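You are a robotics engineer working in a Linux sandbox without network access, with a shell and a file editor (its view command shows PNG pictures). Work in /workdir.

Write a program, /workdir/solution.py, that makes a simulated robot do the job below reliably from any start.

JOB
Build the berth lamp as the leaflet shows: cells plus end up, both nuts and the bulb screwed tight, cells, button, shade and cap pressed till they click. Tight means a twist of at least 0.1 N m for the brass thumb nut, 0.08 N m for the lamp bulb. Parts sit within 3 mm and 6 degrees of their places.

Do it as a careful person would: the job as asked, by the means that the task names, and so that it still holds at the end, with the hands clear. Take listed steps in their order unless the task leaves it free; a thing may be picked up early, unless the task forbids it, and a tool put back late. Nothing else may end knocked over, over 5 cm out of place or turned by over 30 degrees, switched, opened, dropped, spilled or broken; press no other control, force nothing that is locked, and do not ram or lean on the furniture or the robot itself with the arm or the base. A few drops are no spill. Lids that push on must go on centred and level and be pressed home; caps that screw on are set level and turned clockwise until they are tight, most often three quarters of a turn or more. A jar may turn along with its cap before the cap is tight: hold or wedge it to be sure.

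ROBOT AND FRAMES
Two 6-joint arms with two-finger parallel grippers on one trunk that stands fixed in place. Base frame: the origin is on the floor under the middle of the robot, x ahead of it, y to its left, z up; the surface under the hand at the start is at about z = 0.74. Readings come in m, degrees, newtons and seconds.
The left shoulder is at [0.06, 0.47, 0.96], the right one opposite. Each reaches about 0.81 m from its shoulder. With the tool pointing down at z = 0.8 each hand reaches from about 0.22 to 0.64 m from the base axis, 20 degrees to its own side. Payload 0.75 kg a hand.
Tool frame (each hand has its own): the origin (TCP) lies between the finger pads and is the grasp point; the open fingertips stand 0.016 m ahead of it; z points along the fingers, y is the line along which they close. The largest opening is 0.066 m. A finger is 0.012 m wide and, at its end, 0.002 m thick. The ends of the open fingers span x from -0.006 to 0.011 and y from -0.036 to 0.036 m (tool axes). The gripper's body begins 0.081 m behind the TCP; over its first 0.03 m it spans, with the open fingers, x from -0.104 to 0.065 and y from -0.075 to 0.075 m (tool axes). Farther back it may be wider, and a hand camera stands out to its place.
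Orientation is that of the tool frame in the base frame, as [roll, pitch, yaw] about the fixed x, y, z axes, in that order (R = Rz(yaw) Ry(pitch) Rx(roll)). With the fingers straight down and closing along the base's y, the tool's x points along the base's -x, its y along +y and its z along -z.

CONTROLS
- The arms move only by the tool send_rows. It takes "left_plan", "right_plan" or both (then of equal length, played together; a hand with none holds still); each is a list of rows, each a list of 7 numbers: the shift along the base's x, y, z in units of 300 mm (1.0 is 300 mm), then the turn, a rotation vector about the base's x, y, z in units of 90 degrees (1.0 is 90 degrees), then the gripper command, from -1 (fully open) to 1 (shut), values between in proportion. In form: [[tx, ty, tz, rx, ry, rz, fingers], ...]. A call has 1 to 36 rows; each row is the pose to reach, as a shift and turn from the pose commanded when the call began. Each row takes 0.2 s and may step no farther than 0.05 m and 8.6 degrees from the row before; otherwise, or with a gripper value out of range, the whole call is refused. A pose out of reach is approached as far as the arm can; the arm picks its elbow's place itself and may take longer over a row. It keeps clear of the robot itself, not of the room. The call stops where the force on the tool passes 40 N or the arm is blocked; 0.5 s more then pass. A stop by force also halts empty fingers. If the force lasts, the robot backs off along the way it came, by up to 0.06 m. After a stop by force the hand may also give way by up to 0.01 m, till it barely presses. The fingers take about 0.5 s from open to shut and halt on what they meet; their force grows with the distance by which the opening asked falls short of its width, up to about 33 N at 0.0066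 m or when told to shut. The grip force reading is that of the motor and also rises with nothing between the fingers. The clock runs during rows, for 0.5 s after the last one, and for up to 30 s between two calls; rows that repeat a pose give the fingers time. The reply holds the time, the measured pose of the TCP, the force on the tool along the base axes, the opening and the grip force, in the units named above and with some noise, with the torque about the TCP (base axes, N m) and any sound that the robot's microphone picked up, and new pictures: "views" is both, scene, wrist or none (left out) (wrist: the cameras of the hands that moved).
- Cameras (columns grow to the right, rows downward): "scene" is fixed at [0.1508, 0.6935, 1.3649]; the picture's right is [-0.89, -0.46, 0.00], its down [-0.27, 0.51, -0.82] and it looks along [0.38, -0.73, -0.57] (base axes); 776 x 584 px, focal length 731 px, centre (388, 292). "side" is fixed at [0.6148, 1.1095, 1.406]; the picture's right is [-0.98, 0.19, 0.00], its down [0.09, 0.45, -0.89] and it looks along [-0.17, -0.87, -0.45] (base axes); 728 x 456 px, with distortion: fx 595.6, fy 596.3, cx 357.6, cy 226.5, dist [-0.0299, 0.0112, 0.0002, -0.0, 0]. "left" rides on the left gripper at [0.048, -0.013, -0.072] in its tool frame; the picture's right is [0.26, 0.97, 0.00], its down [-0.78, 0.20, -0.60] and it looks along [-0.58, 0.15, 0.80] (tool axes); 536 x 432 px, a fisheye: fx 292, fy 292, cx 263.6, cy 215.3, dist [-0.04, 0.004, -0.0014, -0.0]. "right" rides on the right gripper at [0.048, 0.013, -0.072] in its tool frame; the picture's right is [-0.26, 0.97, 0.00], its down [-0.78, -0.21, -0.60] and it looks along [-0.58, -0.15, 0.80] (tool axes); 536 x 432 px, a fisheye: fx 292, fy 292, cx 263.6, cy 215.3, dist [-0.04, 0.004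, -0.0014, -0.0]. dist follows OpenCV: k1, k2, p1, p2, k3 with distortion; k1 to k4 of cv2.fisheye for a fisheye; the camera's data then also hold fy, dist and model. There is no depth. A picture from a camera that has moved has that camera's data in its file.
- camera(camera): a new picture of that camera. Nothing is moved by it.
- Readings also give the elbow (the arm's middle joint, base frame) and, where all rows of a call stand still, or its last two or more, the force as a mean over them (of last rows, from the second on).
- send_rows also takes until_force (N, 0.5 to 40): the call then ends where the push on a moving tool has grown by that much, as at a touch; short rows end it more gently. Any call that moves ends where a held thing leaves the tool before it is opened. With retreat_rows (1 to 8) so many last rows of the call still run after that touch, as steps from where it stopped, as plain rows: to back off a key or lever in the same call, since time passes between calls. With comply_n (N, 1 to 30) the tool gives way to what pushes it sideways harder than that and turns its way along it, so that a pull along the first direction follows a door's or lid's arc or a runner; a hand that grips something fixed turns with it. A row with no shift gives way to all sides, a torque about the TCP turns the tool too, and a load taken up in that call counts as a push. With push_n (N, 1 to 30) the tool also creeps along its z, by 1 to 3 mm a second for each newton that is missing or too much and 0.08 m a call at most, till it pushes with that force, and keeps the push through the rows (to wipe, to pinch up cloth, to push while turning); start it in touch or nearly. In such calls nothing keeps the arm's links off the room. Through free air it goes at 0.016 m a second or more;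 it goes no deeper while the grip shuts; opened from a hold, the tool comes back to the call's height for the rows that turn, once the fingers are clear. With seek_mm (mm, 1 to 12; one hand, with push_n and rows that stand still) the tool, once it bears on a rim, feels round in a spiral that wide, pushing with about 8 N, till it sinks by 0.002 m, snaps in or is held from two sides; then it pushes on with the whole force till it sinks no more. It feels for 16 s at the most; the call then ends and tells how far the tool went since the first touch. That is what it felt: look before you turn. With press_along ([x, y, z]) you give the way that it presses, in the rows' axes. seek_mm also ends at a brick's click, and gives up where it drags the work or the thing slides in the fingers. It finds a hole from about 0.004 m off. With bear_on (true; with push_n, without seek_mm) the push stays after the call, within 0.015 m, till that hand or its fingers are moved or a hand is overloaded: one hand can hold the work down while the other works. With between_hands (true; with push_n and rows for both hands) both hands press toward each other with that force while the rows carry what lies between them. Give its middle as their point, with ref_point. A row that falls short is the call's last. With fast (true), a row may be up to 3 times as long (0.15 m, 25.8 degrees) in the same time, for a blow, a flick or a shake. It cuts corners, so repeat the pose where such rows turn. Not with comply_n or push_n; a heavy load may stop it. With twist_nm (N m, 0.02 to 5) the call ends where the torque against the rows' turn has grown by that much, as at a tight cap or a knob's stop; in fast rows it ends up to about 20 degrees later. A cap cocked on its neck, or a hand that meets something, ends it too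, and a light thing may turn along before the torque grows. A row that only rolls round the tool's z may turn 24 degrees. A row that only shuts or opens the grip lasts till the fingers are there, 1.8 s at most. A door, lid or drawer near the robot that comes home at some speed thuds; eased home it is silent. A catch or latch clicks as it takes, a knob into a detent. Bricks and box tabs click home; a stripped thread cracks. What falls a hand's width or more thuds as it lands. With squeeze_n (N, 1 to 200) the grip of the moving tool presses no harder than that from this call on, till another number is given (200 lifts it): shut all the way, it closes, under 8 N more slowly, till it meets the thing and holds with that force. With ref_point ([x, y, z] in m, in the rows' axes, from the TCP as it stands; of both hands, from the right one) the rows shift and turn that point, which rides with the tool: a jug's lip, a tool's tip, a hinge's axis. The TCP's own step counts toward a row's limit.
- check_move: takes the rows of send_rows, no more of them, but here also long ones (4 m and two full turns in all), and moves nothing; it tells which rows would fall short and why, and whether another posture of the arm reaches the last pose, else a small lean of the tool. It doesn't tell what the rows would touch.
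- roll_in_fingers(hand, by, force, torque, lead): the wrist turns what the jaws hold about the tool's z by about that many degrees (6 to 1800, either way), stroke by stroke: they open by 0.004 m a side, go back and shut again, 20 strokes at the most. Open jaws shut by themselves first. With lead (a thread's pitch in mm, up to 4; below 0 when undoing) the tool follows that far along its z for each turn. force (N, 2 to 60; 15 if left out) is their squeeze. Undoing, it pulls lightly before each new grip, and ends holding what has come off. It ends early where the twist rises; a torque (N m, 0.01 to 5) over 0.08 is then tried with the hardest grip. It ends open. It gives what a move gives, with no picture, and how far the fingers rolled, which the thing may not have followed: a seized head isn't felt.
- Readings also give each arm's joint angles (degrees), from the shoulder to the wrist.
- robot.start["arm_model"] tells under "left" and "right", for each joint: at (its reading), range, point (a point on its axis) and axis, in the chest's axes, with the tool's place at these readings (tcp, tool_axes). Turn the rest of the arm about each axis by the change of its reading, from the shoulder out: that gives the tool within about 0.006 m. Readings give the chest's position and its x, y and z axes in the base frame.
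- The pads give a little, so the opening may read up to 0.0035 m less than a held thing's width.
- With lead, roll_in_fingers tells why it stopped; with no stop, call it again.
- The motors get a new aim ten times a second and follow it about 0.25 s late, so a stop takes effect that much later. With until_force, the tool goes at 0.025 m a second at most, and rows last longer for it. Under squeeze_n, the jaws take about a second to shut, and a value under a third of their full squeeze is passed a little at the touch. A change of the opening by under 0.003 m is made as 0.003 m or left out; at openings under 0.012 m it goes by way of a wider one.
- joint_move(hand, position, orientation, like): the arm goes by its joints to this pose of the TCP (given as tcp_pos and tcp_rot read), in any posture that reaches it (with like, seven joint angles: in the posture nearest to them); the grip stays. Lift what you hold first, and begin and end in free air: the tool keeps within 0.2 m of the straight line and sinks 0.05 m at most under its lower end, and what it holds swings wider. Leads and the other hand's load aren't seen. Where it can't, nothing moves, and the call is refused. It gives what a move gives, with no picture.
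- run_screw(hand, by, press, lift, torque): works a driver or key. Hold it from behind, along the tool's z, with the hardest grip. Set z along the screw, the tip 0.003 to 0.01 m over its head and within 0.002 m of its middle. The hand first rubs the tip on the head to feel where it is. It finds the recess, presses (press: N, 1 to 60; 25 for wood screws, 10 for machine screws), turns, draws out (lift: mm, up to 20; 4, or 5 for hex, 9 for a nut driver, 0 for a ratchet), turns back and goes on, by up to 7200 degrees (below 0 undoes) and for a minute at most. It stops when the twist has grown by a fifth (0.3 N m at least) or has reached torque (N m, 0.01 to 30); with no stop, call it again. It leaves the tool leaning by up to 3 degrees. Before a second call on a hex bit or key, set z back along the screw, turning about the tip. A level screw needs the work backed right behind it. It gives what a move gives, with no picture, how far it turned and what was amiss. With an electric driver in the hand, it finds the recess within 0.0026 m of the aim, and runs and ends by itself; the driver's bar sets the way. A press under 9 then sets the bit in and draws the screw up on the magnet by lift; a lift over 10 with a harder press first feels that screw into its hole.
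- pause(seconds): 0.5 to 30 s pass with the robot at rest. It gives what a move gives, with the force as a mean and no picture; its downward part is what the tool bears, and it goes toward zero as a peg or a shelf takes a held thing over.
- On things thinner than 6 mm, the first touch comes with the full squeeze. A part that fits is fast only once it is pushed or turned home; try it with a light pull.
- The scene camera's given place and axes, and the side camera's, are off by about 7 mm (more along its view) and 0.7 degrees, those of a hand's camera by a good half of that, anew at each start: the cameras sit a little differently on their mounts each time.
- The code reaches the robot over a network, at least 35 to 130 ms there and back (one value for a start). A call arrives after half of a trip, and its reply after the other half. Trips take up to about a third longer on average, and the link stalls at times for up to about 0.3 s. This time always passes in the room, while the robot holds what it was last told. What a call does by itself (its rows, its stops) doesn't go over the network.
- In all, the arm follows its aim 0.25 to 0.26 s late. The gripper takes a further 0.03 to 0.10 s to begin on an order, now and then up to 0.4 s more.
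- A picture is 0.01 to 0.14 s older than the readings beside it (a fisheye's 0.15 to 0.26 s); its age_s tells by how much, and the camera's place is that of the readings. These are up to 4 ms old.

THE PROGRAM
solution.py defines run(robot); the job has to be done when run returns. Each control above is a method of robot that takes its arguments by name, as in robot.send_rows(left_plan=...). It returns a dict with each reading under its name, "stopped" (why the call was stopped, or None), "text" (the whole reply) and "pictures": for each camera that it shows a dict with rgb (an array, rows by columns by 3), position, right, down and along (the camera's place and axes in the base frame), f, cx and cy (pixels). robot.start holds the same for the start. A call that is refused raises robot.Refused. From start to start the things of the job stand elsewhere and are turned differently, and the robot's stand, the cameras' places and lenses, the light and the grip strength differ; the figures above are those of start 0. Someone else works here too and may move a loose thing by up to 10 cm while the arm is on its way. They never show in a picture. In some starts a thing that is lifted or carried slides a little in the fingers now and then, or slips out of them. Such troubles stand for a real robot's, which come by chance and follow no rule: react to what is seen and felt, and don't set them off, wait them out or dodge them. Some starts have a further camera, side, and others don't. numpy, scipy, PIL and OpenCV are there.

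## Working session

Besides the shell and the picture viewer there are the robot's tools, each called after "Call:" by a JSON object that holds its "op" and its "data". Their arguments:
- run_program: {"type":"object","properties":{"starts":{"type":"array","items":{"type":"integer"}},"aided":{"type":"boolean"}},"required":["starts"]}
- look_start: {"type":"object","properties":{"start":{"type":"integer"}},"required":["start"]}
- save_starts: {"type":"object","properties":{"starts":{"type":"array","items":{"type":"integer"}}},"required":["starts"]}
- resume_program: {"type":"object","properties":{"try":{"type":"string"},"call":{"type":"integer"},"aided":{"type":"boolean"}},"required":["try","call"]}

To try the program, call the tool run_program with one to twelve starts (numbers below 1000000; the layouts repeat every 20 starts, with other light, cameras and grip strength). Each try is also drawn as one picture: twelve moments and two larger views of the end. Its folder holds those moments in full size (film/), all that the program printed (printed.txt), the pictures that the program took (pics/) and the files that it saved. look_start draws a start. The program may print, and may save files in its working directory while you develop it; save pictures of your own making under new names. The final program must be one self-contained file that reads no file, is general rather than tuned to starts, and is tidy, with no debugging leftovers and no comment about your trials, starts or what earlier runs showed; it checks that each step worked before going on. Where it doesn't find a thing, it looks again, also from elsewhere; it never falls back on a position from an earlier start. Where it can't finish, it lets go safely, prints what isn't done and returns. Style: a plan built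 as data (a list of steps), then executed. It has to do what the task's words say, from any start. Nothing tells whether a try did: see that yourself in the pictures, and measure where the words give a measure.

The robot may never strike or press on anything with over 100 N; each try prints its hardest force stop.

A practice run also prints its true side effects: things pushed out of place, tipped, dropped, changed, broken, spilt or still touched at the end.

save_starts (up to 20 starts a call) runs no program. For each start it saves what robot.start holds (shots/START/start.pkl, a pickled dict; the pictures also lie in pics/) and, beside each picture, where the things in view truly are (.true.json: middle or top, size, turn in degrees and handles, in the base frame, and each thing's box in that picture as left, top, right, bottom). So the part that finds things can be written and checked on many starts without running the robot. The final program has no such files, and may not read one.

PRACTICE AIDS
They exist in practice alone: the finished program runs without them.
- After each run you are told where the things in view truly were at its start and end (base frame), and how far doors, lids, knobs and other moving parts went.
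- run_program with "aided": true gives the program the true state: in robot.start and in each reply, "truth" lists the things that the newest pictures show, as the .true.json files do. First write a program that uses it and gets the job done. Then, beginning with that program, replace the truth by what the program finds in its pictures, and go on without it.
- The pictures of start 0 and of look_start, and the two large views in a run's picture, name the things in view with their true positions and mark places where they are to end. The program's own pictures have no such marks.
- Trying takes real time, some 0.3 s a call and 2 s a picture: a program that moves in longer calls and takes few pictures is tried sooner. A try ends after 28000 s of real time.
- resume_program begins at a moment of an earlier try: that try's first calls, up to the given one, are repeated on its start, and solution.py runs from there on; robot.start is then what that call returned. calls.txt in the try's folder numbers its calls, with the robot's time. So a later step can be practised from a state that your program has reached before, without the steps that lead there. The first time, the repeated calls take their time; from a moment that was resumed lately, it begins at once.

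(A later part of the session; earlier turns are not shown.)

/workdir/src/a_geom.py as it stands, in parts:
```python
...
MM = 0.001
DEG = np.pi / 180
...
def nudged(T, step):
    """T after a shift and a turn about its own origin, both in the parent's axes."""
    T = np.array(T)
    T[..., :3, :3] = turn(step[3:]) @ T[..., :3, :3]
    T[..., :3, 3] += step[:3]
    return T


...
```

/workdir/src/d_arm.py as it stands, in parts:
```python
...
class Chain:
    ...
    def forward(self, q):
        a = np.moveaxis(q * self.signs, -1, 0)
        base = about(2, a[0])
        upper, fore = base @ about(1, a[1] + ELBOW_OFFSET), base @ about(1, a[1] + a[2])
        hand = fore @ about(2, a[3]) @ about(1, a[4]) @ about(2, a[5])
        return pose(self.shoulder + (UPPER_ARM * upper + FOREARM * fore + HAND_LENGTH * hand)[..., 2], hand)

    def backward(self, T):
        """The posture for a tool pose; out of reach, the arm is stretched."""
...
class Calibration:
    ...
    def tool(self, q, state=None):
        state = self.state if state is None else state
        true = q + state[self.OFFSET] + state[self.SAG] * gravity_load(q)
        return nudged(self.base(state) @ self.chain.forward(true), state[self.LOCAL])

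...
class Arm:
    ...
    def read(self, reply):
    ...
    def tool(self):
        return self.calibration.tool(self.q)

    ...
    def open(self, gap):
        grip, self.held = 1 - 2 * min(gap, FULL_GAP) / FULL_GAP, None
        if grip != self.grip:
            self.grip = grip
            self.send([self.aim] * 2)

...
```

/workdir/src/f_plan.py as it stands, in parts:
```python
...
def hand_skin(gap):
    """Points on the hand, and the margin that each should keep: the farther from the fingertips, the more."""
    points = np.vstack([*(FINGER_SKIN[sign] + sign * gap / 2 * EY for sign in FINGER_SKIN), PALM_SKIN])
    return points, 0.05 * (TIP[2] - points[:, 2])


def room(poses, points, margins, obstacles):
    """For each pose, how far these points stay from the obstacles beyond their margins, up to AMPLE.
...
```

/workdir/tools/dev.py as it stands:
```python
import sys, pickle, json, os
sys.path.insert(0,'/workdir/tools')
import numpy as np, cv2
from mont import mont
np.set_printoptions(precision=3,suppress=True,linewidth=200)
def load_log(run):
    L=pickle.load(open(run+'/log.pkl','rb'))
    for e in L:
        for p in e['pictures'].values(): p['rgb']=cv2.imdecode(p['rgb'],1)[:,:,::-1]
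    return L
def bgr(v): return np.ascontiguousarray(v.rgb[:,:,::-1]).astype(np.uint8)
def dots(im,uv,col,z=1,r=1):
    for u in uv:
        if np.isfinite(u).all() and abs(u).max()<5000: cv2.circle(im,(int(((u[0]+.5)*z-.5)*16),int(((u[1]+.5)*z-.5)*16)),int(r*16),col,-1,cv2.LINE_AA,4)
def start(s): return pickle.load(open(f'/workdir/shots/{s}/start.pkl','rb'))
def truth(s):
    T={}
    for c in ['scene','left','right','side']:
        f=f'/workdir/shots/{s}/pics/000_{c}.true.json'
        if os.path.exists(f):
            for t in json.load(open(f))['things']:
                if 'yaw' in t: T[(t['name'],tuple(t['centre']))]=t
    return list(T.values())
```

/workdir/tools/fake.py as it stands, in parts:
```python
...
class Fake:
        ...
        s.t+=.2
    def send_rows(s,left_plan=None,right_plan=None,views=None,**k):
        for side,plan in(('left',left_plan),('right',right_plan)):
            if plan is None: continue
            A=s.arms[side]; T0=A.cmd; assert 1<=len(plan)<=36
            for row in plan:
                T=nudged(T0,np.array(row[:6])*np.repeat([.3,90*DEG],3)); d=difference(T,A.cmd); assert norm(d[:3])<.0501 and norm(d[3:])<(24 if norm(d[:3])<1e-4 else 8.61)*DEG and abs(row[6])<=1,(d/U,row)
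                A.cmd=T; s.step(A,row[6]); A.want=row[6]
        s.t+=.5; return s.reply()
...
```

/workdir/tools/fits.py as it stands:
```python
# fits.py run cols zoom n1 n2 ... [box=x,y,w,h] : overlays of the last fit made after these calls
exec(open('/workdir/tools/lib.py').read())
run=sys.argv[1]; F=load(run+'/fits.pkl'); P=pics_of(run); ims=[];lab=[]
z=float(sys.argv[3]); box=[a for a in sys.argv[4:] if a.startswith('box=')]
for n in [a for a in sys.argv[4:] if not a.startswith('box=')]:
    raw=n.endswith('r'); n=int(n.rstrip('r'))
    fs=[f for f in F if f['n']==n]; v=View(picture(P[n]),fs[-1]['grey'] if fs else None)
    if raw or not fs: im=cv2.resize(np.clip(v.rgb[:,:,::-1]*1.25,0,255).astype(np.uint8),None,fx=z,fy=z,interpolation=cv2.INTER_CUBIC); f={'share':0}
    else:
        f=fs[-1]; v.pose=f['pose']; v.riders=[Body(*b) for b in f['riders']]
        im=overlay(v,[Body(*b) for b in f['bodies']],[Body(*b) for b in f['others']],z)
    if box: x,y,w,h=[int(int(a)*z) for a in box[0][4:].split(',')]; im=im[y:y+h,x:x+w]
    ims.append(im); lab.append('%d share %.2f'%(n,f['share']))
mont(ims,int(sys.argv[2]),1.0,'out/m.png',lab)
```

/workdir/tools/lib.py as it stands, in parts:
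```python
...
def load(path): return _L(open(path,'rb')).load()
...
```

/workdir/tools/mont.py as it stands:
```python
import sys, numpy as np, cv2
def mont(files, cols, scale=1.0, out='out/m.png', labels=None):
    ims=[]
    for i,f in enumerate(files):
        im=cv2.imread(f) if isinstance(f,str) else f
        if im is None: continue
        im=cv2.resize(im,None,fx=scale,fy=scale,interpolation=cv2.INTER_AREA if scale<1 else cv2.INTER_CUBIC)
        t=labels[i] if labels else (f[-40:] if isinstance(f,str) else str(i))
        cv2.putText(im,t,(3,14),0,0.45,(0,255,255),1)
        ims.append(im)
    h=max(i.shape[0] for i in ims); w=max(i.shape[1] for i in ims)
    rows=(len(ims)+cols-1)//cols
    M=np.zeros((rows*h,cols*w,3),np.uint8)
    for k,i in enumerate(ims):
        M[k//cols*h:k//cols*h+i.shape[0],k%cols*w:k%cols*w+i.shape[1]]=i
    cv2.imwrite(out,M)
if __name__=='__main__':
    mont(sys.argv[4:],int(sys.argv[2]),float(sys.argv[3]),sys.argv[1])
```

Call:
{"op": "run_program", "data": {"starts": [0,1,2], "aided": true}}

```text
start 0: the program ran to its end; ended at 433 s after 249 calls; force stops 0; side effects: none; picture: runs/012_start0/film.png
truly, at the start (base frame, m): contact plate middle [0.593, 0.14, 0.76], turned -78.0 degrees; green cell middle [0.498, 0.324, 0.747], turned -95.0 degrees; green cell middle [0.473, 0.14, 0.78], turned -90.0 degrees; green cell middle [0.375, 0.057, 0.747], turned 47.0 degrees; brass thumb nut middle [0.436, 0.301, 0.749], turned 21.0 degrees; brass thumb nut middle [0.56, 0.246, 0.761], turned -124.0 degrees; lamp bulb middle [0.416, -0.329, 0.752], turned 140.0 degrees; dimmer button middle [0.415, -0.153, 0.748], turned 69.0 degrees; lamp shade middle [0.598, -0.17, 0.815], turned -90.0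 degrees; shade cap middle [0.44, -0.256, 0.762], turned 103.0 degrees; lamp foot middle [0.533, -0.02, 0.789], turned -90.0 degrees; lamp parts board middle [0.553, -0.02, 0.753], turned -90.0 degrees
truly, at the end (base frame, m): contact plate middle [0.594, 0.14, 0.76], turned -78.0 degrees; green cell middle [0.301, 0.015, 0.765], turned 91.0 degrees; green cell middle [0.38, 0.095, 0.773], turned 135.0 degrees; green cell middle [0.361, 0.113, 0.773], turned -146.0 degrees; brass thumb nut middle [0.436, 0.301, 0.749], turned 21.0 degrees; brass thumb nut middle [0.561, 0.246, 0.761], turned 148.0 degrees; lamp bulb middle [0.416, -0.329, 0.752], turned 140.0 degrees; dimmer button middle [0.415, -0.153, 0.748], turned 69.0 degrees; lamp shade middle [0.598, -0.17, 0.815], turned -90.0 degrees; shade cap middle [0.44, -0.255, 0.762], turned 103.0 degrees; lamp foot middle [0.35, 0.123, 0.777], turned -133.0 degrees; lamp parts board middle [0.554, -0.019, 0.753], turned -90.0 degrees
[28 65s] stage cell [382.92  53.09 746.65] tilt 90 left cost 4.5 lean 35
[78 164s] take cell 0 left cost 0.0 lean 0
[108 211s]    sunk cell 0 [ 0.89 -1.51 14.17] {}
[118 225s] pressed 6:12.8 10:11.7 14:7.5 18:5.8 22:1.9 26:-6.3 30:-9.1 relaxed -9.1 seen -9.4
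[122 230s] [([26.0, -1.0, 33.0], 0)]
[125 237s] take cell 1 left cost 0.0 lean 0
[161 291s]    sunk cell 1 [ 0.56 -0.17 13.12] {}
[171 305s] pressed 6:12.0 10:7.8 14:7.7 18:6.5 22:3.6 26:-3.2 30:-8.4 relaxed -8.3 seen -8.3
[175 310s] [([26.0, 0.0, 33.0], 0), ([0.0, 0.0, 33.0], 1)]
[178 319s] stage cell [505.46 320.51 746.63] tilt 90 left cost 3.7 lean 35
[200 361s] take cell 2 left cost 0.0 lean 0
[235 414s]    sunk cell 2 [ 0.43 -1.19 -0.58] {}
[245 428s] pressed 6:-0.6 10:-0.6 14:-0.6 18:-0.9 22:-4.0 26:-9.9 30:-19.3 relaxed -19.6 seen -19.6
[249 432s] [([15.0, -28.0, 33.0], 0), ([-4.0, -10.0, 33.0], 0)]

start 1: the program ran to its end; ended at 437 s after 251 calls; force stops 0; side effects: none; picture: runs/012_start1/film.png
truly, at the start (base frame, m): contact plate middle [0.593, 0.19, 0.76], turned -78.0 degrees; green cell middle [0.526, 0.288, 0.759], turned -2.0 degrees; green cell middle [0.473, 0.19, 0.78], turned -90.0 degrees; green cell middle [0.411, 0.092, 0.747], turned -158.0 degrees; brass thumb nut middle [0.455, 0.366, 0.749], turned 154.0 degrees; brass thumb nut middle [0.659, 0.306, 0.761], turned -163.0 degrees; lamp bulb middle [0.45, -0.226, 0.764], turned 133.0 degrees; dimmer button middle [0.394, -0.165, 0.748], turned 81.0 degrees; lamp shade middle [0.598, -0.12, 0.815], turned -90.0 degrees; shade cap middle [0.463, -0.302, 0.75], turned 94.0 degrees; lamp foot middle [0.533, 0.03, 0.789], turned -90.0 degrees; lamp parts board middle [0.553, 0.03, 0.753], turned -90.0 degrees; red t-shirt middle [0.676, 0.487, 0.784], its own corners (two of the hem, then the upper outer ends) [[0.77, 0.496, 0.743], [0.666, 0.468, 0.742], [0.757, 0.616, 0.752], [0.745, 0.428, 0.741]], the middle of its top edge [0.566, 0.52, 0.745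], 12% lying open
truly, at the end (base frame, m): contact plate middle [0.593, 0.19, 0.76], turned -78.0 degrees; green cell middle [0.303, 0.009, 0.773], turned 99.0 degrees; green cell middle [0.33, 0.009, 0.773], turned -159.0 degrees; green cell middle [0.356, 0.009, 0.773], turned -117.0 degrees; brass thumb nut middle [0.455, 0.366, 0.749], turned 154.0 degrees; brass thumb nut middle [0.659, 0.305, 0.761], turned -81.0 degrees; lamp bulb middle [0.448, -0.226, 0.765], turned -148.0 degrees; dimmer button middle [0.394, -0.165, 0.748], turned 81.0 degrees; lamp shade middle [0.598, -0.12, 0.815], turned -90.0 degrees; shade cap middle [0.463, -0.302, 0.75], turned 94.0 degrees; lamp foot middle [0.315, 0.009, 0.777], turned -90.0 degrees; lamp parts board middle [0.553, 0.03, 0.753], turned -90.0 degrees
[28 70s] stage cell [411.89  94.66 746.74] tilt 90 left cost 5.7 lean 40
[78 163s] take cell 0 left cost 0.0 lean 0
[99 195s]    sunk cell 0 [ 1.3  -2.09 26.98] {}
[115 216s]    sunk cell 0 [ 0.61 -2.15 20.97] {}
[125 230s] pressed 6:19.2 10:14.0 14:7.3 18:7.1 22:3.7 26:-4.2 30:-9.3 relaxed -8.9 seen -9.0
[129 235s] [([26.0, 1.0, 33.0], 1)]
[132 241s] take cell 1 left cost 0.0 lean 0
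[154 277s]    sunk cell 1 [-0.39 -0.74 14.41] {}
[164 291s] pressed 6:13.0 10:7.7 14:2.6 18:0.2 22:-1.9 26:-7.0 30:-14.0 relaxed -14.0 seen -14.1
[168 296s] [([0.0, 0.0, 33.0], 1), ([26.0, 0.0, 33.0], 0)]
[171 305s] stage cell [527.88 291.01 758.46] tilt 90 left cost 3.4 lean 40
[192 349s] take cell 2 left cost 0.0 lean 0
[237 417s]    sunk cell 2 [ 0.12 -0.45 13.58] {}
[247 431s] pressed 6:12.6 10:12.1 14:8.1 18:7.7 22:5.5 26:-0.9 30:-7.9 relaxed -7.7 seen -7.7
[251 436s] [([-27.0, 0.0, 33.0], 1), ([0.0, 0.0, 33.0], 0), ([26.0, 0.0, 33.0], 0)]

start 2: the program ran to its end; ended at 431 s after 260 calls; force stops 0; side effects: none; picture: runs/012_start2/film.png
truly, at the start (base frame, m): contact plate middle [0.593, 0.19, 0.76], turned -78.0 degrees; green cell middle [0.48, 0.397, 0.747], turned -57.0 degrees; green cell middle [0.41, 0.185, 0.747], turned 3.0 degrees; green cell middle [0.396, 0.139, 0.747], turned -52.0 degrees; brass thumb nut middle [0.474, 0.296, 0.761], turned -70.0 degrees; brass thumb nut middle [0.571, 0.314, 0.761], turned -29.0 degrees; lamp bulb middle [0.545, -0.315, 0.752], turned -8.0 degrees; dimmer button middle [0.39, -0.205, 0.748], turned -180.0 degrees; lamp shade middle [0.598, -0.12, 0.815], turned -90.0 degrees; shade cap middle [0.434, -0.113, 0.762], turned 62.0 degrees; lamp foot middle [0.533, 0.03, 0.789], turned -90.0 degrees; lamp parts board middle [0.553, 0.03, 0.753], turned -90.0 degrees
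truly, at the end (base frame, m): contact plate middle [0.593, 0.19, 0.76], turned -78.0 degrees; green cell middle [0.287, 0.022, 0.773], turned 173.0 degrees; green cell middle [0.313, 0.02, 0.773], turned 112.0 degrees; green cell middle [0.339, 0.018, 0.773], turned 86.0 degrees; brass thumb nut middle [0.474, 0.296, 0.761], turned -70.0 degrees; brass thumb nut middle [0.571, 0.314, 0.761], turned -29.0 degrees; lamp bulb middle [0.545, -0.315, 0.752], turned -8.0 degrees; dimmer button middle [0.39, -0.205, 0.748], turned -180.0 degrees; lamp shade middle [0.598, -0.12, 0.815], turned -90.0 degrees; shade cap middle [0.434, -0.113, 0.762], turned 62.0 degrees; lamp foot middle [0.298, 0.021, 0.777], turned -94.0 degrees; lamp parts board middle [0.553, 0.03, 0.753], turned -90.0 degrees
[57 107s] stage cell [408.94 136.43 746.6 ] tilt 90 left cost 4.3 lean 35
[79 148s] take cell 0 left cost 0.0 lean 0
[104 185s]    sunk cell 0 [ 1.07 -1.68 25.95] {}
[117 200s]    sunk cell 0 [ 0.5  -0.93 20.11] {}
[127 214s] pressed 6:17.3 10:12.2 14:7.2 18:6.8 22:5.2 26:0.5 30:-8.2 relaxed -8.1 seen -8.2
[131 219s] [([26.0, 1.0, 33.0], 0)]
[134 225s] stage cell [422.8  183.17 746.76] tilt 90 left cost 3.9 lean 35
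[155 264s] take cell 1 left cost 0.0 lean 0
[178 302s]    sunk cell 1 [ 1.   -0.89 13.02] {}
[188 315s] pressed 6:11.8 10:7.1 14:7.0 18:6.5 22:5.2 26:2.8 30:-2.5 relaxed -2.5 seen -2.6
[192 320s] [([0.0, 0.0, 33.0], 0), ([26.0, 1.0, 33.0], 0)]
[195 327s] stage cell [492.09 395.58 746.7 ] tilt 90 left cost 4.3 lean 35
[217 370s] take cell 2 left cost 0.0 lean 0
[246 413s]    sunk cell 2 [-0.84  0.47 18.8 ] {}
[256 427s] pressed 6:18.4 10:13.5 14:11.3 18:10.6 22:6.7 26:5.5 30:1.1 relaxed 1.3 seen 1.2
[260 431s] [([-26.0, 1.0, 33.0], 0), ([0.0, -1.0, 33.0], 0), ([26.0, -3.0, 33.0], 0)]
```

```bash
cd /workdir && export OPENBLAS_NUM_THREADS=1 && awk '/take cell 2/,0' runs/012_start0/detail.txt | cut -c1-175; python - <<'E'
import pickle,re,collections
for s in (0,1,2):
    L=pickle.load(open(f'runs/012_start{s}/log.pkl','rb'))
    for e in L:
        t=[l for l in e.get('text','').split('\n') if not re.match(r'(left_|right_|chest|time_s|left joints|right joints)',l)]
        if t and e['call']!='camera': print(s,e['n'],e['call'],t)
E
```

```text
[200 361s] take cell 2 left cost 0.0 lean 0
[203 365s]    look left share 0.69 [116.   0.] [135  33] corr [-0.09 -0.22  0.03 -0.03  0.01 -0.02] foot [334.78   9.66 740.06] -0.8
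[203 365s]    confirm True [-0.21  0.22  0.02  0.28  0.16  0.03]
[206 370s]    aim True tries 1 [-0.53 -0.13 -0.    0.12  0.19 -0.28]
[208 372s] shut on cell left tcp [363.03 219.66 791.2 ] F [0.4 0.1 0.3] gap 12.5 {}
[208 372s]    off [-0.46  0.15 -0.1   0.2   0.19 -0.22]
[210 375s]    look left share 0.39 [67.  0.] [86 87] corr [-0.05 -0.01 -0.05  0.    0.02 -0.  ] foot [334.78   9.64 740.06] -0.8
[210 375s]    load share 0.37 [58.] moved [-0.26 -0.03 -0.23  0.27 -0.3  -0.05]
[210 375s]    load share 0.36 [56.] moved [-0.11  0.01  0.27  0.05  0.03 -0.02]
[210 375s] CHECKPOINT taken
[212 380s]    look left share 0.14 [43.  3.] [ 56 280] corr [0. 0. 0. 0. 0. 0.] foot [334.78   9.64 740.06] -0.8
[212 380s]    load share 0.14 [20.] moved [ 0.23 -0.22  0.04  0.03  0.03  0.02]
[212 380s]    load share 0.01 [2.] moved [0. 0. 0. 0. 0. 0.]
[212 380s]    LOAD NOT SEEN
[214 383s]    look left share 0.14 [38.  0.] [ 48 219] corr [0. 0. 0. 0. 0. 0.] foot [334.78   9.64 740.06] -0.8
[214 383s]    load share 0.15 [22.] moved [ 0.01 -0.01  0.    0.    0.    0.  ]
[214 383s]    load share 0.04 [6.] moved [0. 0. 0. 0. 0. 0.]
[214 383s]    LOAD NOT SEEN
[225 398s]    aim True tries 11 [-0.34 -0.04 -0.    0.01  0.08  0.09]
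[226 398s]    look left share 0.14 [38.  0.] [ 47 219] corr [0. 0. 0. 0. 0. 0.] foot [334.78   9.64 740.06] -0.8
[226 398s]    load share 0.15 [22.] moved [ 0. -0.  0.  0.  0.  0.]
[226 398s]    load share 0.02 [3.] moved [0. 0. 0. 0. 0. 0.]
[226 398s]    LOAD NOT SEEN
[226 398s]    aim True tries 0 [-0.34 -0.04 -0.    0.01  0.08  0.09]
[227 400s]    sinking [-0.41  0.17 26.63]
[228 402s]    sinking [ 0.43 -1.25 23.08]
[229 403s]    sinking [ 0.44 -1.37 18.05]
[230 405s]    sinking [-0.03 -0.58 14.51]
[231 407s]    sinking [ 0.41 -1.36 10.7 ]
[232 409s]    sinking [ 0.03 -0.53  7.06]
[233 410s]    sinking [ 0.31 -0.92  4.21]
[234 412s]    sinking [-0.08 -0.35  0.39]
[235 414s]    sunk cell 2 [ 0.43 -1.19 -0.58] {}
[236 414s]    look left share 0.10 [27.  0.] [ 31 230] corr [0. 0. 0. 0. 0. 0.] foot [334.78   9.64 740.06] -0.8
[236 414s]    load share 0.16 [18.] moved [ 0.01 -0.01  0.    0.    0.    0.  ]
[236 414s]    load share 0.17 [18.] moved [0. 0. 0. 0. 0. 0.]
[236 414s]    LOAD NOT SEEN
[236 414s] CHECKPOINT in
[237 416s] push 6 left tcp [310.37   8.75 790.74] F [ 2.3 -4.7 13.9] gap 12.5 {}
[238 418s] push 10 left tcp [310.49   8.63 790.72] F [ 2.1 -3.7 16.5] gap 12.5 {}
[239 420s] push 14 left tcp [310.51   8.59 790.73] F [-0.8  1.6 17.9] gap 12.5 {}
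[240 422s] push 18 left tcp [310.49   8.64 790.43] F [ 2.4 -2.6 21. ] gap 12.5 {}
[241 423s] push 22 left tcp [310.31   8.61 787.36] F [-0.2  0.9 19.3] gap 12.5 {}
[242 425s] push 26 left tcp [309.32   9.31 781.41] F [-0.6  1.2 19.9] gap 12.5 {}
[243 427s] push 30 left tcp [307.95  10.33 772.01] F [ 1.8 -2.  20. ] gap 12.5 {}
[245 428s]    look left share 0.07 [17.  0.] [ 30 228] corr [0. 0. 0. 0. 0. 0.] foot [334.78   9.64 740.06] -0.8
[245 428s]    load share 0.00 [0.] moved [ 0. -0.  0.  0.  0.  0.]
[245 428s]    load share 0.00 [0.] moved [0. 0. 0. 0. 0. 0.]
[245 428s]    LOAD NOT SEEN
[245 428s] pressed 6:-0.6 10:-0.6 14:-0.6 18:-0.9 22:-4.0 26:-9.9 30:-19.3 relaxed -19.6 seen -19.6
[249 432s]    look left share 0.14 [51.  0.] [ 63 289] corr [0. 0. 0. 0. 0. 0.] foot [334.78   9.64 740.06] -0.8
[249 432s] [([15.0, -28.0, 33.0], 0), ([-4.0, -10.0, 33.0], 0)]
[249 432s] CHECKPOINT done
[249 432s] cpu 19.331771476
0 112 send_rows ['heard: snap']
0 164 send_rows ['heard: snap']
1 119 send_rows ['heard: snap']
1 159 send_rows ['heard: snap']
1 241 send_rows ['heard: snap']
2 121 send_rows ['heard: snap']
2 181 send_rows ['heard: snap']
2 252 send_rows ['heard: snap']
```

```bash
cd /workdir && awk '/take cell 0/,/take cell 1/' runs/012_start1/detail.txt | cut -c1-150
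```

```text
[78 163s] take cell 0 left cost 0.0 lean 0
[81 168s]    look left share 0.68 [269.  40.] [392  62] corr [ 0.02 -0.09 -0.14  0.03  0.01 -0.02] foot [331.43  10.39 740.01] 0.1
[81 168s]    confirm True [-0.4  -0.05  0.03 -0.15  0.45 -0.13]
[84 173s]    aim True tries 1 [ 0.65  0.53  0.    0.28 -0.14  0.14]
[86 176s] shut on cell left tcp [363.06 216.62 792.14] F [ 3.4 -2.2  1.1] gap 12.4 {}
[86 176s]    off [ 1.32  0.65  0.76  0.34 -0.35  0.18]
[88 178s]    look left share 0.70 [213.   0.] [303   0] corr [ 0.12  0.02 -0.05 -0.    0.01  0.  ] foot [331.43  10.39 740.01] 0.1
[88 178s]    load share 0.40 [61.] moved [-0.28 -0.69 -0.15  0.77  0.18  0.08]
[88 178s]    load share 0.42 [64.] moved [ 0.15 -0.12 -0.06  0.07  0.18  0.03]
[88 178s] CHECKPOINT taken
[90 182s]    look left share 0.47 [191. 161.] [306 439] corr [-0.13  0.   -0.05  0.04  0.   -0.04] foot [331.59  10.38 740.01] 0.1
[90 182s]    load share 0.14 [22.] moved [ 0. -0.  0. -0.  0. -0.]
[90 182s]    load share 0.06 [9.] moved [0. 0. 0. 0. 0. 0.]
[90 182s]    LOAD NOT SEEN
[92 185s]    look left share 0.36 [130. 108.] [202 467] corr [ 0.02  0.56  0.06 -0.03  0.02 -0.03] foot [331.75   9.79 740.  ] 0.1
[92 185s]    load share 0.16 [24.] moved [ 0.  0. -0. -0. -0. -0.]
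[92 185s]    load share 0.17 [26.] moved [0. 0. 0. 0. 0. 0.]
[92 185s]    LOAD NOT SEEN
[96 191s]    aim True tries 4 [ 0.1  -0.1   0.    0.13  0.16 -0.04]
[97 191s]    look left share 0.36 [137. 108.] [198 474] corr [-0.01 -0.06 -0.02 -0.02  0.01  0.  ] foot [331.74   9.86 740.01] 0.1
[97 191s]    load share 0.15 [23.] moved [-0.  0.  0.  0.  0.  0.]
[97 191s]    load share 0.03 [5.] moved [0. 0. 0. 0. 0. 0.]
[97 191s]    LOAD NOT SEEN
[97 191s]    aim True tries 0 [ 0.08 -0.3   0.    0.1   0.17 -0.07]
[98 193s]    sinking [ 0.48 -0.92 27.02]
[99 195s]    sunk cell 0 [ 1.3  -2.09 26.98] {}
[100 195s]    look left share 0.32 [125.  89.] [186 487] corr [ 0.02 -0.06  0.07 -0.03 -0.   -0.  ] foot [331.74   9.92 740.  ] 0.2
[100 195s]    load share 0.16 [24.] moved [ 0. -0.  0.  0. -0. -0.]
[100 195s]    load share 0.17 [26.] moved [0. 0. 0. 0. 0. 0.]
[100 195s]    LOAD NOT SEEN
[102 197s]    look left share 0.36 [133. 105.] [194 474] corr [ 0.06  0.04 -0.01 -0.    0.01  0.  ] foot [331.74   9.83 740.01] 0.2
[102 197s]    load share 0.14 [21.] moved [-0.  0.  0.  0. -0.  0.]
[102 197s]    load share 0.04 [7.] moved [0. 0. 0. 0. 0. 0.]
[102 197s]    LOAD NOT SEEN
[109 207s]    aim True tries 7 [ 0.19  0.22  0.    0.07 -0.02  0.05]
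[110 207s]    look left share 0.36 [137. 103.] [195 472] corr [ 0.01  0.06 -0.04 -0.    0.02  0.01] foot [331.74   9.75 740.  ] 0.2
[110 207s]    load share 0.12 [19.] moved [-0.  0.  0.  0.  0.  0.]
[110 207s]    load share 0.07 [11.] moved [0. 0. 0. 0. 0. 0.]
[110 207s]    LOAD NOT SEEN
[111 209s]    aim True tries 1 [ 0.32  0.07  0.    0.03 -0.02  0.07]
[112 210s]    sinking [ 0.6  -0.17 26.5 ]
[113 212s]    sinking [-0.09 -0.44 22.15]
[114 214s]    sinking [-0.03 -1.16 20.54]
[115 216s]    sunk cell 0 [ 0.61 -2.15 20.97] {}
[116 216s]    look left share 0.35 [127. 108.] [174 504] corr [ 0.03  0.06  0.    0.   -0.   -0.01] foot [331.74   9.65 740.01] 0.2
[116 216s]    load share 0.10 [14.] moved [ 0.  0.  0. -0.  0. -0.]
[116 216s]    load share 0.12 [16.] moved [0. 0. 0. 0. 0. 0.]
[116 216s]    LOAD NOT SEEN
[116 216s] CHECKPOINT in
[117 218s] push 6 left tcp [358.48   7.7  811.05] F [-4.   7.6  6.9] gap 12.6 {}
[118 220s] push 10 left tcp [357.77   8.79 805.84] F [-3.6  6.5  8.6] gap 12.6 {}
[119 221s] push 14 left tcp [357.06  10.05 799.15] F [ 1.7 -4.3 14.8] gap 12.6 {'heard': 'snap'}
[120 223s] push 18 left tcp [357.23  10.16 798.97] F [-2.3  4.1 20.4] gap 12.6 {}
[121 225s] push 22 left tcp [357.13  10.45 795.59] F [ 1.7 -2.5 19.7] gap 12.6 {}
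[122 227s] push 26 left tcp [356.23  12.03 787.71] F [ 3.5 -5.2 20.5] gap 12.6 {}
[123 229s] push 30 left tcp [355.7   13.13 782.56] F [ 4.6 -7.5 33.3] gap 12.6 {}
[125 230s]    look left share 0.28 [110.  74.] [145 513] corr [ 0.17 -0.18 -0.09 -0.01  0.   -0.  ] foot [331.52   9.81 740.02] 0.3
[125 230s]    load share 0.00 [0.] moved [-0.  0. -0. -0. -0.  0.]
[125 230s]    load share 0.00 [0.] moved [0. 0. 0. 0. 0. 0.]
[125 230s]    LOAD NOT SEEN
[125 230s] pressed 6:19.2 10:14.0 14:7.3 18:7.1 22:3.7 26:-4.2 30:-9.3 relaxed -8.9 seen -9.0
[129 235s]    look left share 0.40 [169. 139.] [231 548] corr [-0.1  -0.43 -0.25  0.01  0.01  0.04] foot [331.6   10.32 740.09] 0.3
[129 235s] [([26.0, 1.0, 33.0], 1)]
[129 235s] CHECKPOINT done
[132 241s]    look left share 0.62 [218.  49.] [365  68] corr [-0.02  0.07 -0.22 -0.04  0.12 -0.05] foot [331.61  10.37 740.07] 0.3
[132 241s] take cell 1 left cost 0.0 lean 0
```

```bash
cd /workdir && export OPENBLAS_NUM_THREADS=1 && cat > tools/track.py <<'E'
# track.py run name... : how the true things moved from look to look
exec(open('/workdir/tools/lib.py').read())
K=load(sys.argv[1]+'/looks.pkl'); ns=sorted(K); last={}
for a,b in zip(ns,ns[1:]):
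    for name in sys.argv[2:]:
        t=sorted((tuple(np.round(np.array(t['centre'])*1000).astype(int).tolist()),t['yaw'] if name in('foot','plate') else 0,t['tilt']) for t in K[b][2] if name in t['name'])
        if t and t!=last.get(name): print(a,name,t); last[name]=t
E
python tools/track.py runs/012_start0 foot; python tools/track.py runs/012_start2 foot; python tools/fits.py runs/012_start0 3 1.0 178r 200r 210r 212 && cp out/m.png out/m0.png; python tools/fits.py runs/012_start1 3 1.9 88 90 97 100 116 129 box=140,90,270,240
```

```text
4 foot [((533, -20, 789), -90.0, 0)]
53 foot [((312, 14, 777), -91.0, 0)]
101 foot [((312, 14, 777), -90.0, 0)]
175 foot [((350, 123, 777), -133.0, 0)]
4 foot [((533, 30, 789), -90.0, 0)]
31 foot [((300, 15, 777), -90.0, 0)]
192 foot [((298, 21, 777), -94.0, 0)]
```

View /workdir/out/m.png

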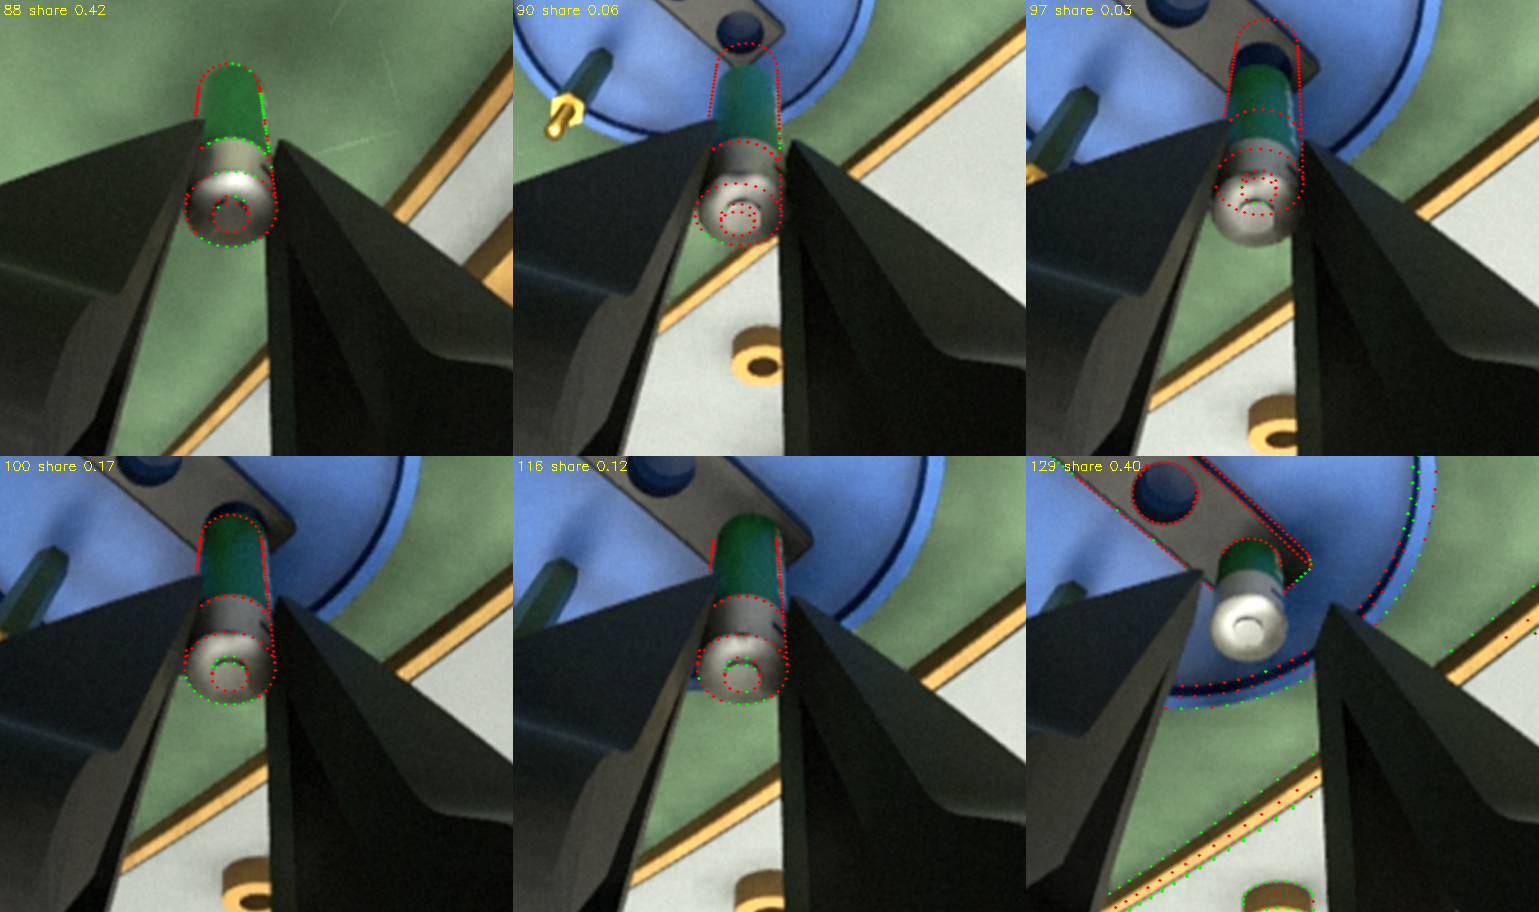

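```bash
cd /workdir && awk -F'[][ ]' '$2>=161 && $2<=180' runs/012_start0/detail.txt | cut -c1-150; awk -F'[][ ]' '$2>=178 && $2<=195' runs/012_start2/detail.txt | cut -c1-150; sed -n 170,180p runs/012_start0/calls.txt | cut -c1-160
```

```text
[161 291s]    sunk cell 1 [ 0.56 -0.17 13.12] {}
[162 291s]    look left share 0.44 [ 29. 137.] [ 41 335] corr [-0.06  0.04  0.03 -0.01  0.    0.01] foot [334.99   9.36 740.06] -0.8
[162 291s]    load share 0.03 [3.] moved [ 0.  0. -0.  0.  0.  0.]
[162 291s]    load share 0.04 [5.] moved [0. 0. 0. 0. 0. 0.]
[162 291s]    LOAD NOT SEEN
[162 291s] CHECKPOINT in
[163 293s] push 6 left tcp [336.54   9.57 803.12] F [-3.9  6.6  7.8] gap 12.5 {}
[164 295s] push 10 left tcp [336.27   9.84 798.95] F [-3.8  5.2 10.1] gap 12.5 {'heard': 'snap'}
[165 297s] push 14 left tcp [336.24   9.51 798.77] F [-0.1 -0.3 17.6] gap 12.5 {}
[166 298s] push 18 left tcp [335.98   9.52 797.6 ] F [-2.5  5.  19.1] gap 12.5 {}
[167 300s] push 22 left tcp [335.71   9.71 794.76] F [ 0.6 -2.4 20.5] gap 12.5 {}
[168 302s] push 26 left tcp [334.62   9.8  787.91] F [ 0.6 -2.5 21. ] gap 12.5 {}
[169 304s] push 30 left tcp [333.92   9.75 782.71] F [ 3.1 -5.4 29.9] gap 12.5 {}
[171 305s]    look left share 0.35 [21. 90.] [ 33 285] corr [ 0.23 -0.19 -0.07 -0.01  0.01 -0.01] foot [334.75   9.59 740.08] -0.7
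[171 305s]    load share 0.00 [0.] moved [ 0.  0.  0.  0. -0.  0.]
[171 305s]    load share 0.00 [0.] moved [0. 0. 0. 0. 0. 0.]
[171 305s]    LOAD NOT SEEN
[171 305s] pressed 6:12.0 10:7.8 14:7.7 18:6.5 22:3.6 26:-3.2 30:-8.4 relaxed -8.3 seen -8.3
[175 310s]    look left share 0.46 [ 42. 160.] [ 54 385] corr [-0.06 -0.06  0.03 -0.    0.    0.01] foot [334.77   9.64 740.06] -0.8
[175 310s] [([26.0, 0.0, 33.0], 0), ([0.0, 0.0, 33.0], 1)]
[175 310s] CHECKPOINT done
[178 319s]    look left share 0.51 [151.   0.] [297   0] corr [-0.51 -0.59  0.16 -0.07  0.06  0.04] foot [334.77   9.64 740.06] -0.8
[178 319s] stage cell [505.46 320.51 746.63] tilt 90 left cost 3.7 lean 35
[178 302s]    sunk cell 1 [ 1.   -0.89 13.02] {}
[179 302s]    look left share 0.46 [ 49. 118.] [ 59 307] corr [-0.06 -0.02 -0.11  0.01  0.02  0.01] foot [328.97  12.01 740.04] 0.5
[179 302s]    load share 0.02 [2.] moved [ 0. -0.  0.  0.  0. -0.]
[179 302s]    load share 0.02 [2.] moved [0. 0. 0. 0. 0. 0.]
[179 302s]    LOAD NOT SEEN
[179 302s] CHECKPOINT in
[180 304s] push 6 left tcp [331.51  11.39 803.79] F [ 1.3 -3.   9. ] gap 12.5 {}
[181 305s] push 10 left tcp [331.35  11.9  799.13] F [-1.7  5.6  6.8] gap 12.5 {'heard': 'snap'}
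[182 307s] push 14 left tcp [331.36  11.71 799.01] F [ 0.2  0.1 18.6] gap 12.5 {}
[183 309s] push 18 left tcp [331.32  11.87 798.45] F [ 1.9 -2.1 21.6] gap 12.5 {}
[184 311s] push 22 left tcp [331.01  11.89 797.18] F [ 2.1 -2.7 22.8] gap 12.5 {}
[185 312s] push 26 left tcp [331.03  12.03 794.76] F [ 0.1 -1.  23.3] gap 12.5 {}
[186 314s] push 30 left tcp [330.31  12.14 789.48] F [ 2.7 -6.3 24.3] gap 12.5 {}
[188 315s]    look left share 0.38 [43. 83.] [ 52 279] corr [ 0.03 -0.03 -0.09 -0.01  0.   -0.01] foot [328.91  12.05 740.06] 0.5
[188 315s]    load share 0.00 [0.] moved [0. 0. 0. 0. 0. 0.]
[188 315s]    load share 0.00 [0.] moved [0. 0. 0. 0. 0. 0.]
[188 315s]    LOAD NOT SEEN
[188 315s] pressed 6:11.8 10:7.1 14:7.0 18:6.5 22:5.2 26:2.8 30:-2.5 relaxed -2.5 seen -2.6
[192 320s]    look left share 0.50 [ 60. 164.] [ 82 367] corr [-0.12  0.03  0.    0.02  0.01 -0.  ] foot [328.99  12.01 740.05] 0.4
[192 320s] [([0.0, 0.0, 33.0], 0), ([26.0, 1.0, 33.0], 0)]
[192 320s] CHECKPOINT done
[195 327s]    look left share 0.44 [110.   0.] [250   0] corr [-0.04  0.44 -0.34  0.06  0.   -0.01] foot [328.99  12.01 740.05] 0.4
[195 327s] stage cell [492.09 395.58 746.7 ] tilt 90 left cost 4.3 lean 35
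170 305.1 s send_rows
171 305.1 s camera
172 306.6 s send_rows
173 308.2 s send_rows
174 309.8 s send_rows
175 309.9 s camera
176 315.7 s send_rows
177 319.1 s send_rows
178 319.2 s camera
179 327.1 s send_rows
180 328.3 s send_rows
```

```bash
cd /workdir && export OPENBLAS_NUM_THREADS=1 && cat src/palette.py && cat > /tmp/p.py <<'E'
exec(open('/workdir/tools/lib.py').read())
for run,n in (('runs/012_start0',175),('runs/012_start2',192)):
    b=load(f'{run}/state_{n}.pkl'); L={e['n']:e for e in pickle.load(open(run+'/log.pkl','rb'))}
    arm=b.arms[0]; T0=arm.chain.forward(arm.aim)
    for m in (n+1,n+2):
        rows=np.array(L[m]['args']['left_plan'])
        if abs(rows[:,:6]).max()<1e-6: continue
        Q=np.array([arm.q]+[arm.chain.backward(nudged(T0,r[:6]*np.repeat([.3,90*DEG],3))) for r in rows[:5]])
        fine=np.concatenate([np.linspace(a,c,6,endpoint=False) for a,c in zip(Q,Q[1:])])
        pts,mg=hand_skin(0.066)
        print(run,m,len(rows),(room(arm.calibration.tool(fine),pts,0*mg,[(b.foot,0)])/MM).round().astype(int)); break
E
python /tmp/p.py
```

```text
MAT_TO_GREY = np.array([0.64, 0.79, 0.62])
# Each material's shades: the middle and the scatter of its colour features.
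PALETTE = [
    (GREY, (0.00, 0.00, -0.70), (0.040, 0.050, 0.20)), (GREY, (0.00, 0.00, -0.32), (0.031, 0.039, 0.24)),
    (GREY, (0.00, 0.00, 0.06), (0.031, 0.039, 0.24)), (MAT, (-0.15, -0.21, -1.00), (0.040, 0.045, 0.20)),
    (MAT, (-0.17, -0.22, -0.53), (0.031, 0.039, 0.24)), (MAT, (-0.19, -0.22, -0.16), (0.031, 0.039, 0.24)),
    (WOOD, (0.17, -0.55, -1.10), (0.060, 0.120, 0.24)), (WOOD, (0.23, -0.51, -0.54), (0.070, 0.150, 0.27)),
    (WOOD, (0.25, -0.45, 0.13), (0.035, 0.047, 0.24)), (WOOD, (0.21, -0.36, 0.17), (0.034, 0.057, 0.24)),
    (BLUE, (-0.29, 0.37, -0.98), (0.090, 0.090, 0.24)), (BLUE, (-0.43, 0.49, -0.43), (0.140, 0.090, 0.27)),
    (BLUE, (-0.33, 0.44, 0.23), (0.075, 0.055, 0.24)), (BLUE, (-0.46, 0.53, 0.26), (0.057, 0.042, 0.24)),
    (GREEN, (-0.55, -0.45, -0.25), (0.160, 0.090, 0.32)), (GREEN, (-0.92, -0.56, -0.08), (0.070, 0.045, 0.24)),
    (GREEN, (-0.77, -0.50, -0.15), (0.073, 0.039, 0.24)), (WHITE, (-0.05, -0.17, -0.19), (0.076, 0.041, 0.24)),
    (WHITE, (0.04, -0.08, 0.16), (0.031, 0.039, 0.24)), (WHITE, (0.03, -0.04, 0.57), (0.031, 0.039, 0.24)),
    (CREAM, (0.05, -0.23, -0.02), (0.031, 0.044, 0.39)), (CREAM, (0.05, -0.16, 0.53), (0.031, 0.039, 0.24)),
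    (BRASS, (-0.20, -0.11, -0.85), (0.135, 0.161, 0.24)), (BRASS, (0.08, -0.52, -0.67), (0.073, 0.271, 0.27)),
    (BRASS, (0.21, -0.70, -0.11), (0.063, 0.217, 0.47)), (BRASS, (0.12, -0.40, 0.60), (0.050, 0.120, 0.20)),
    (DARK, (-0.01, -0.11, -1.63), (0.083, 0.102, 0.48)), (DARK, (0.01, -0.04, -1.00), (0.035, 0.045, 0.20)),
    (STEEL, (0.01, -0.15, -0.70), (0.065, 0.050, 0.30)), (STEEL, (0.04, -0.09, -0.05), (0.031, 0.050, 0.30)),
    (HOLE, (0.05, -0.20, -1.70), (0.150, 0.200, 0.45))]
runs/012_start0 177 14 [ 0  0 -1 -2  0  0  2  3  2  7 12 19 20 20 20 20 20 20 20 20 20 20 20 20 20 20 20 20 20 20]
runs/012_start2 194 22 [ 1  1  1  4  7  9 11 12 13 14 15 20 20 20 20 20 20 20 20 20 20 20 20 20 20 20 20 20 20 20]
```

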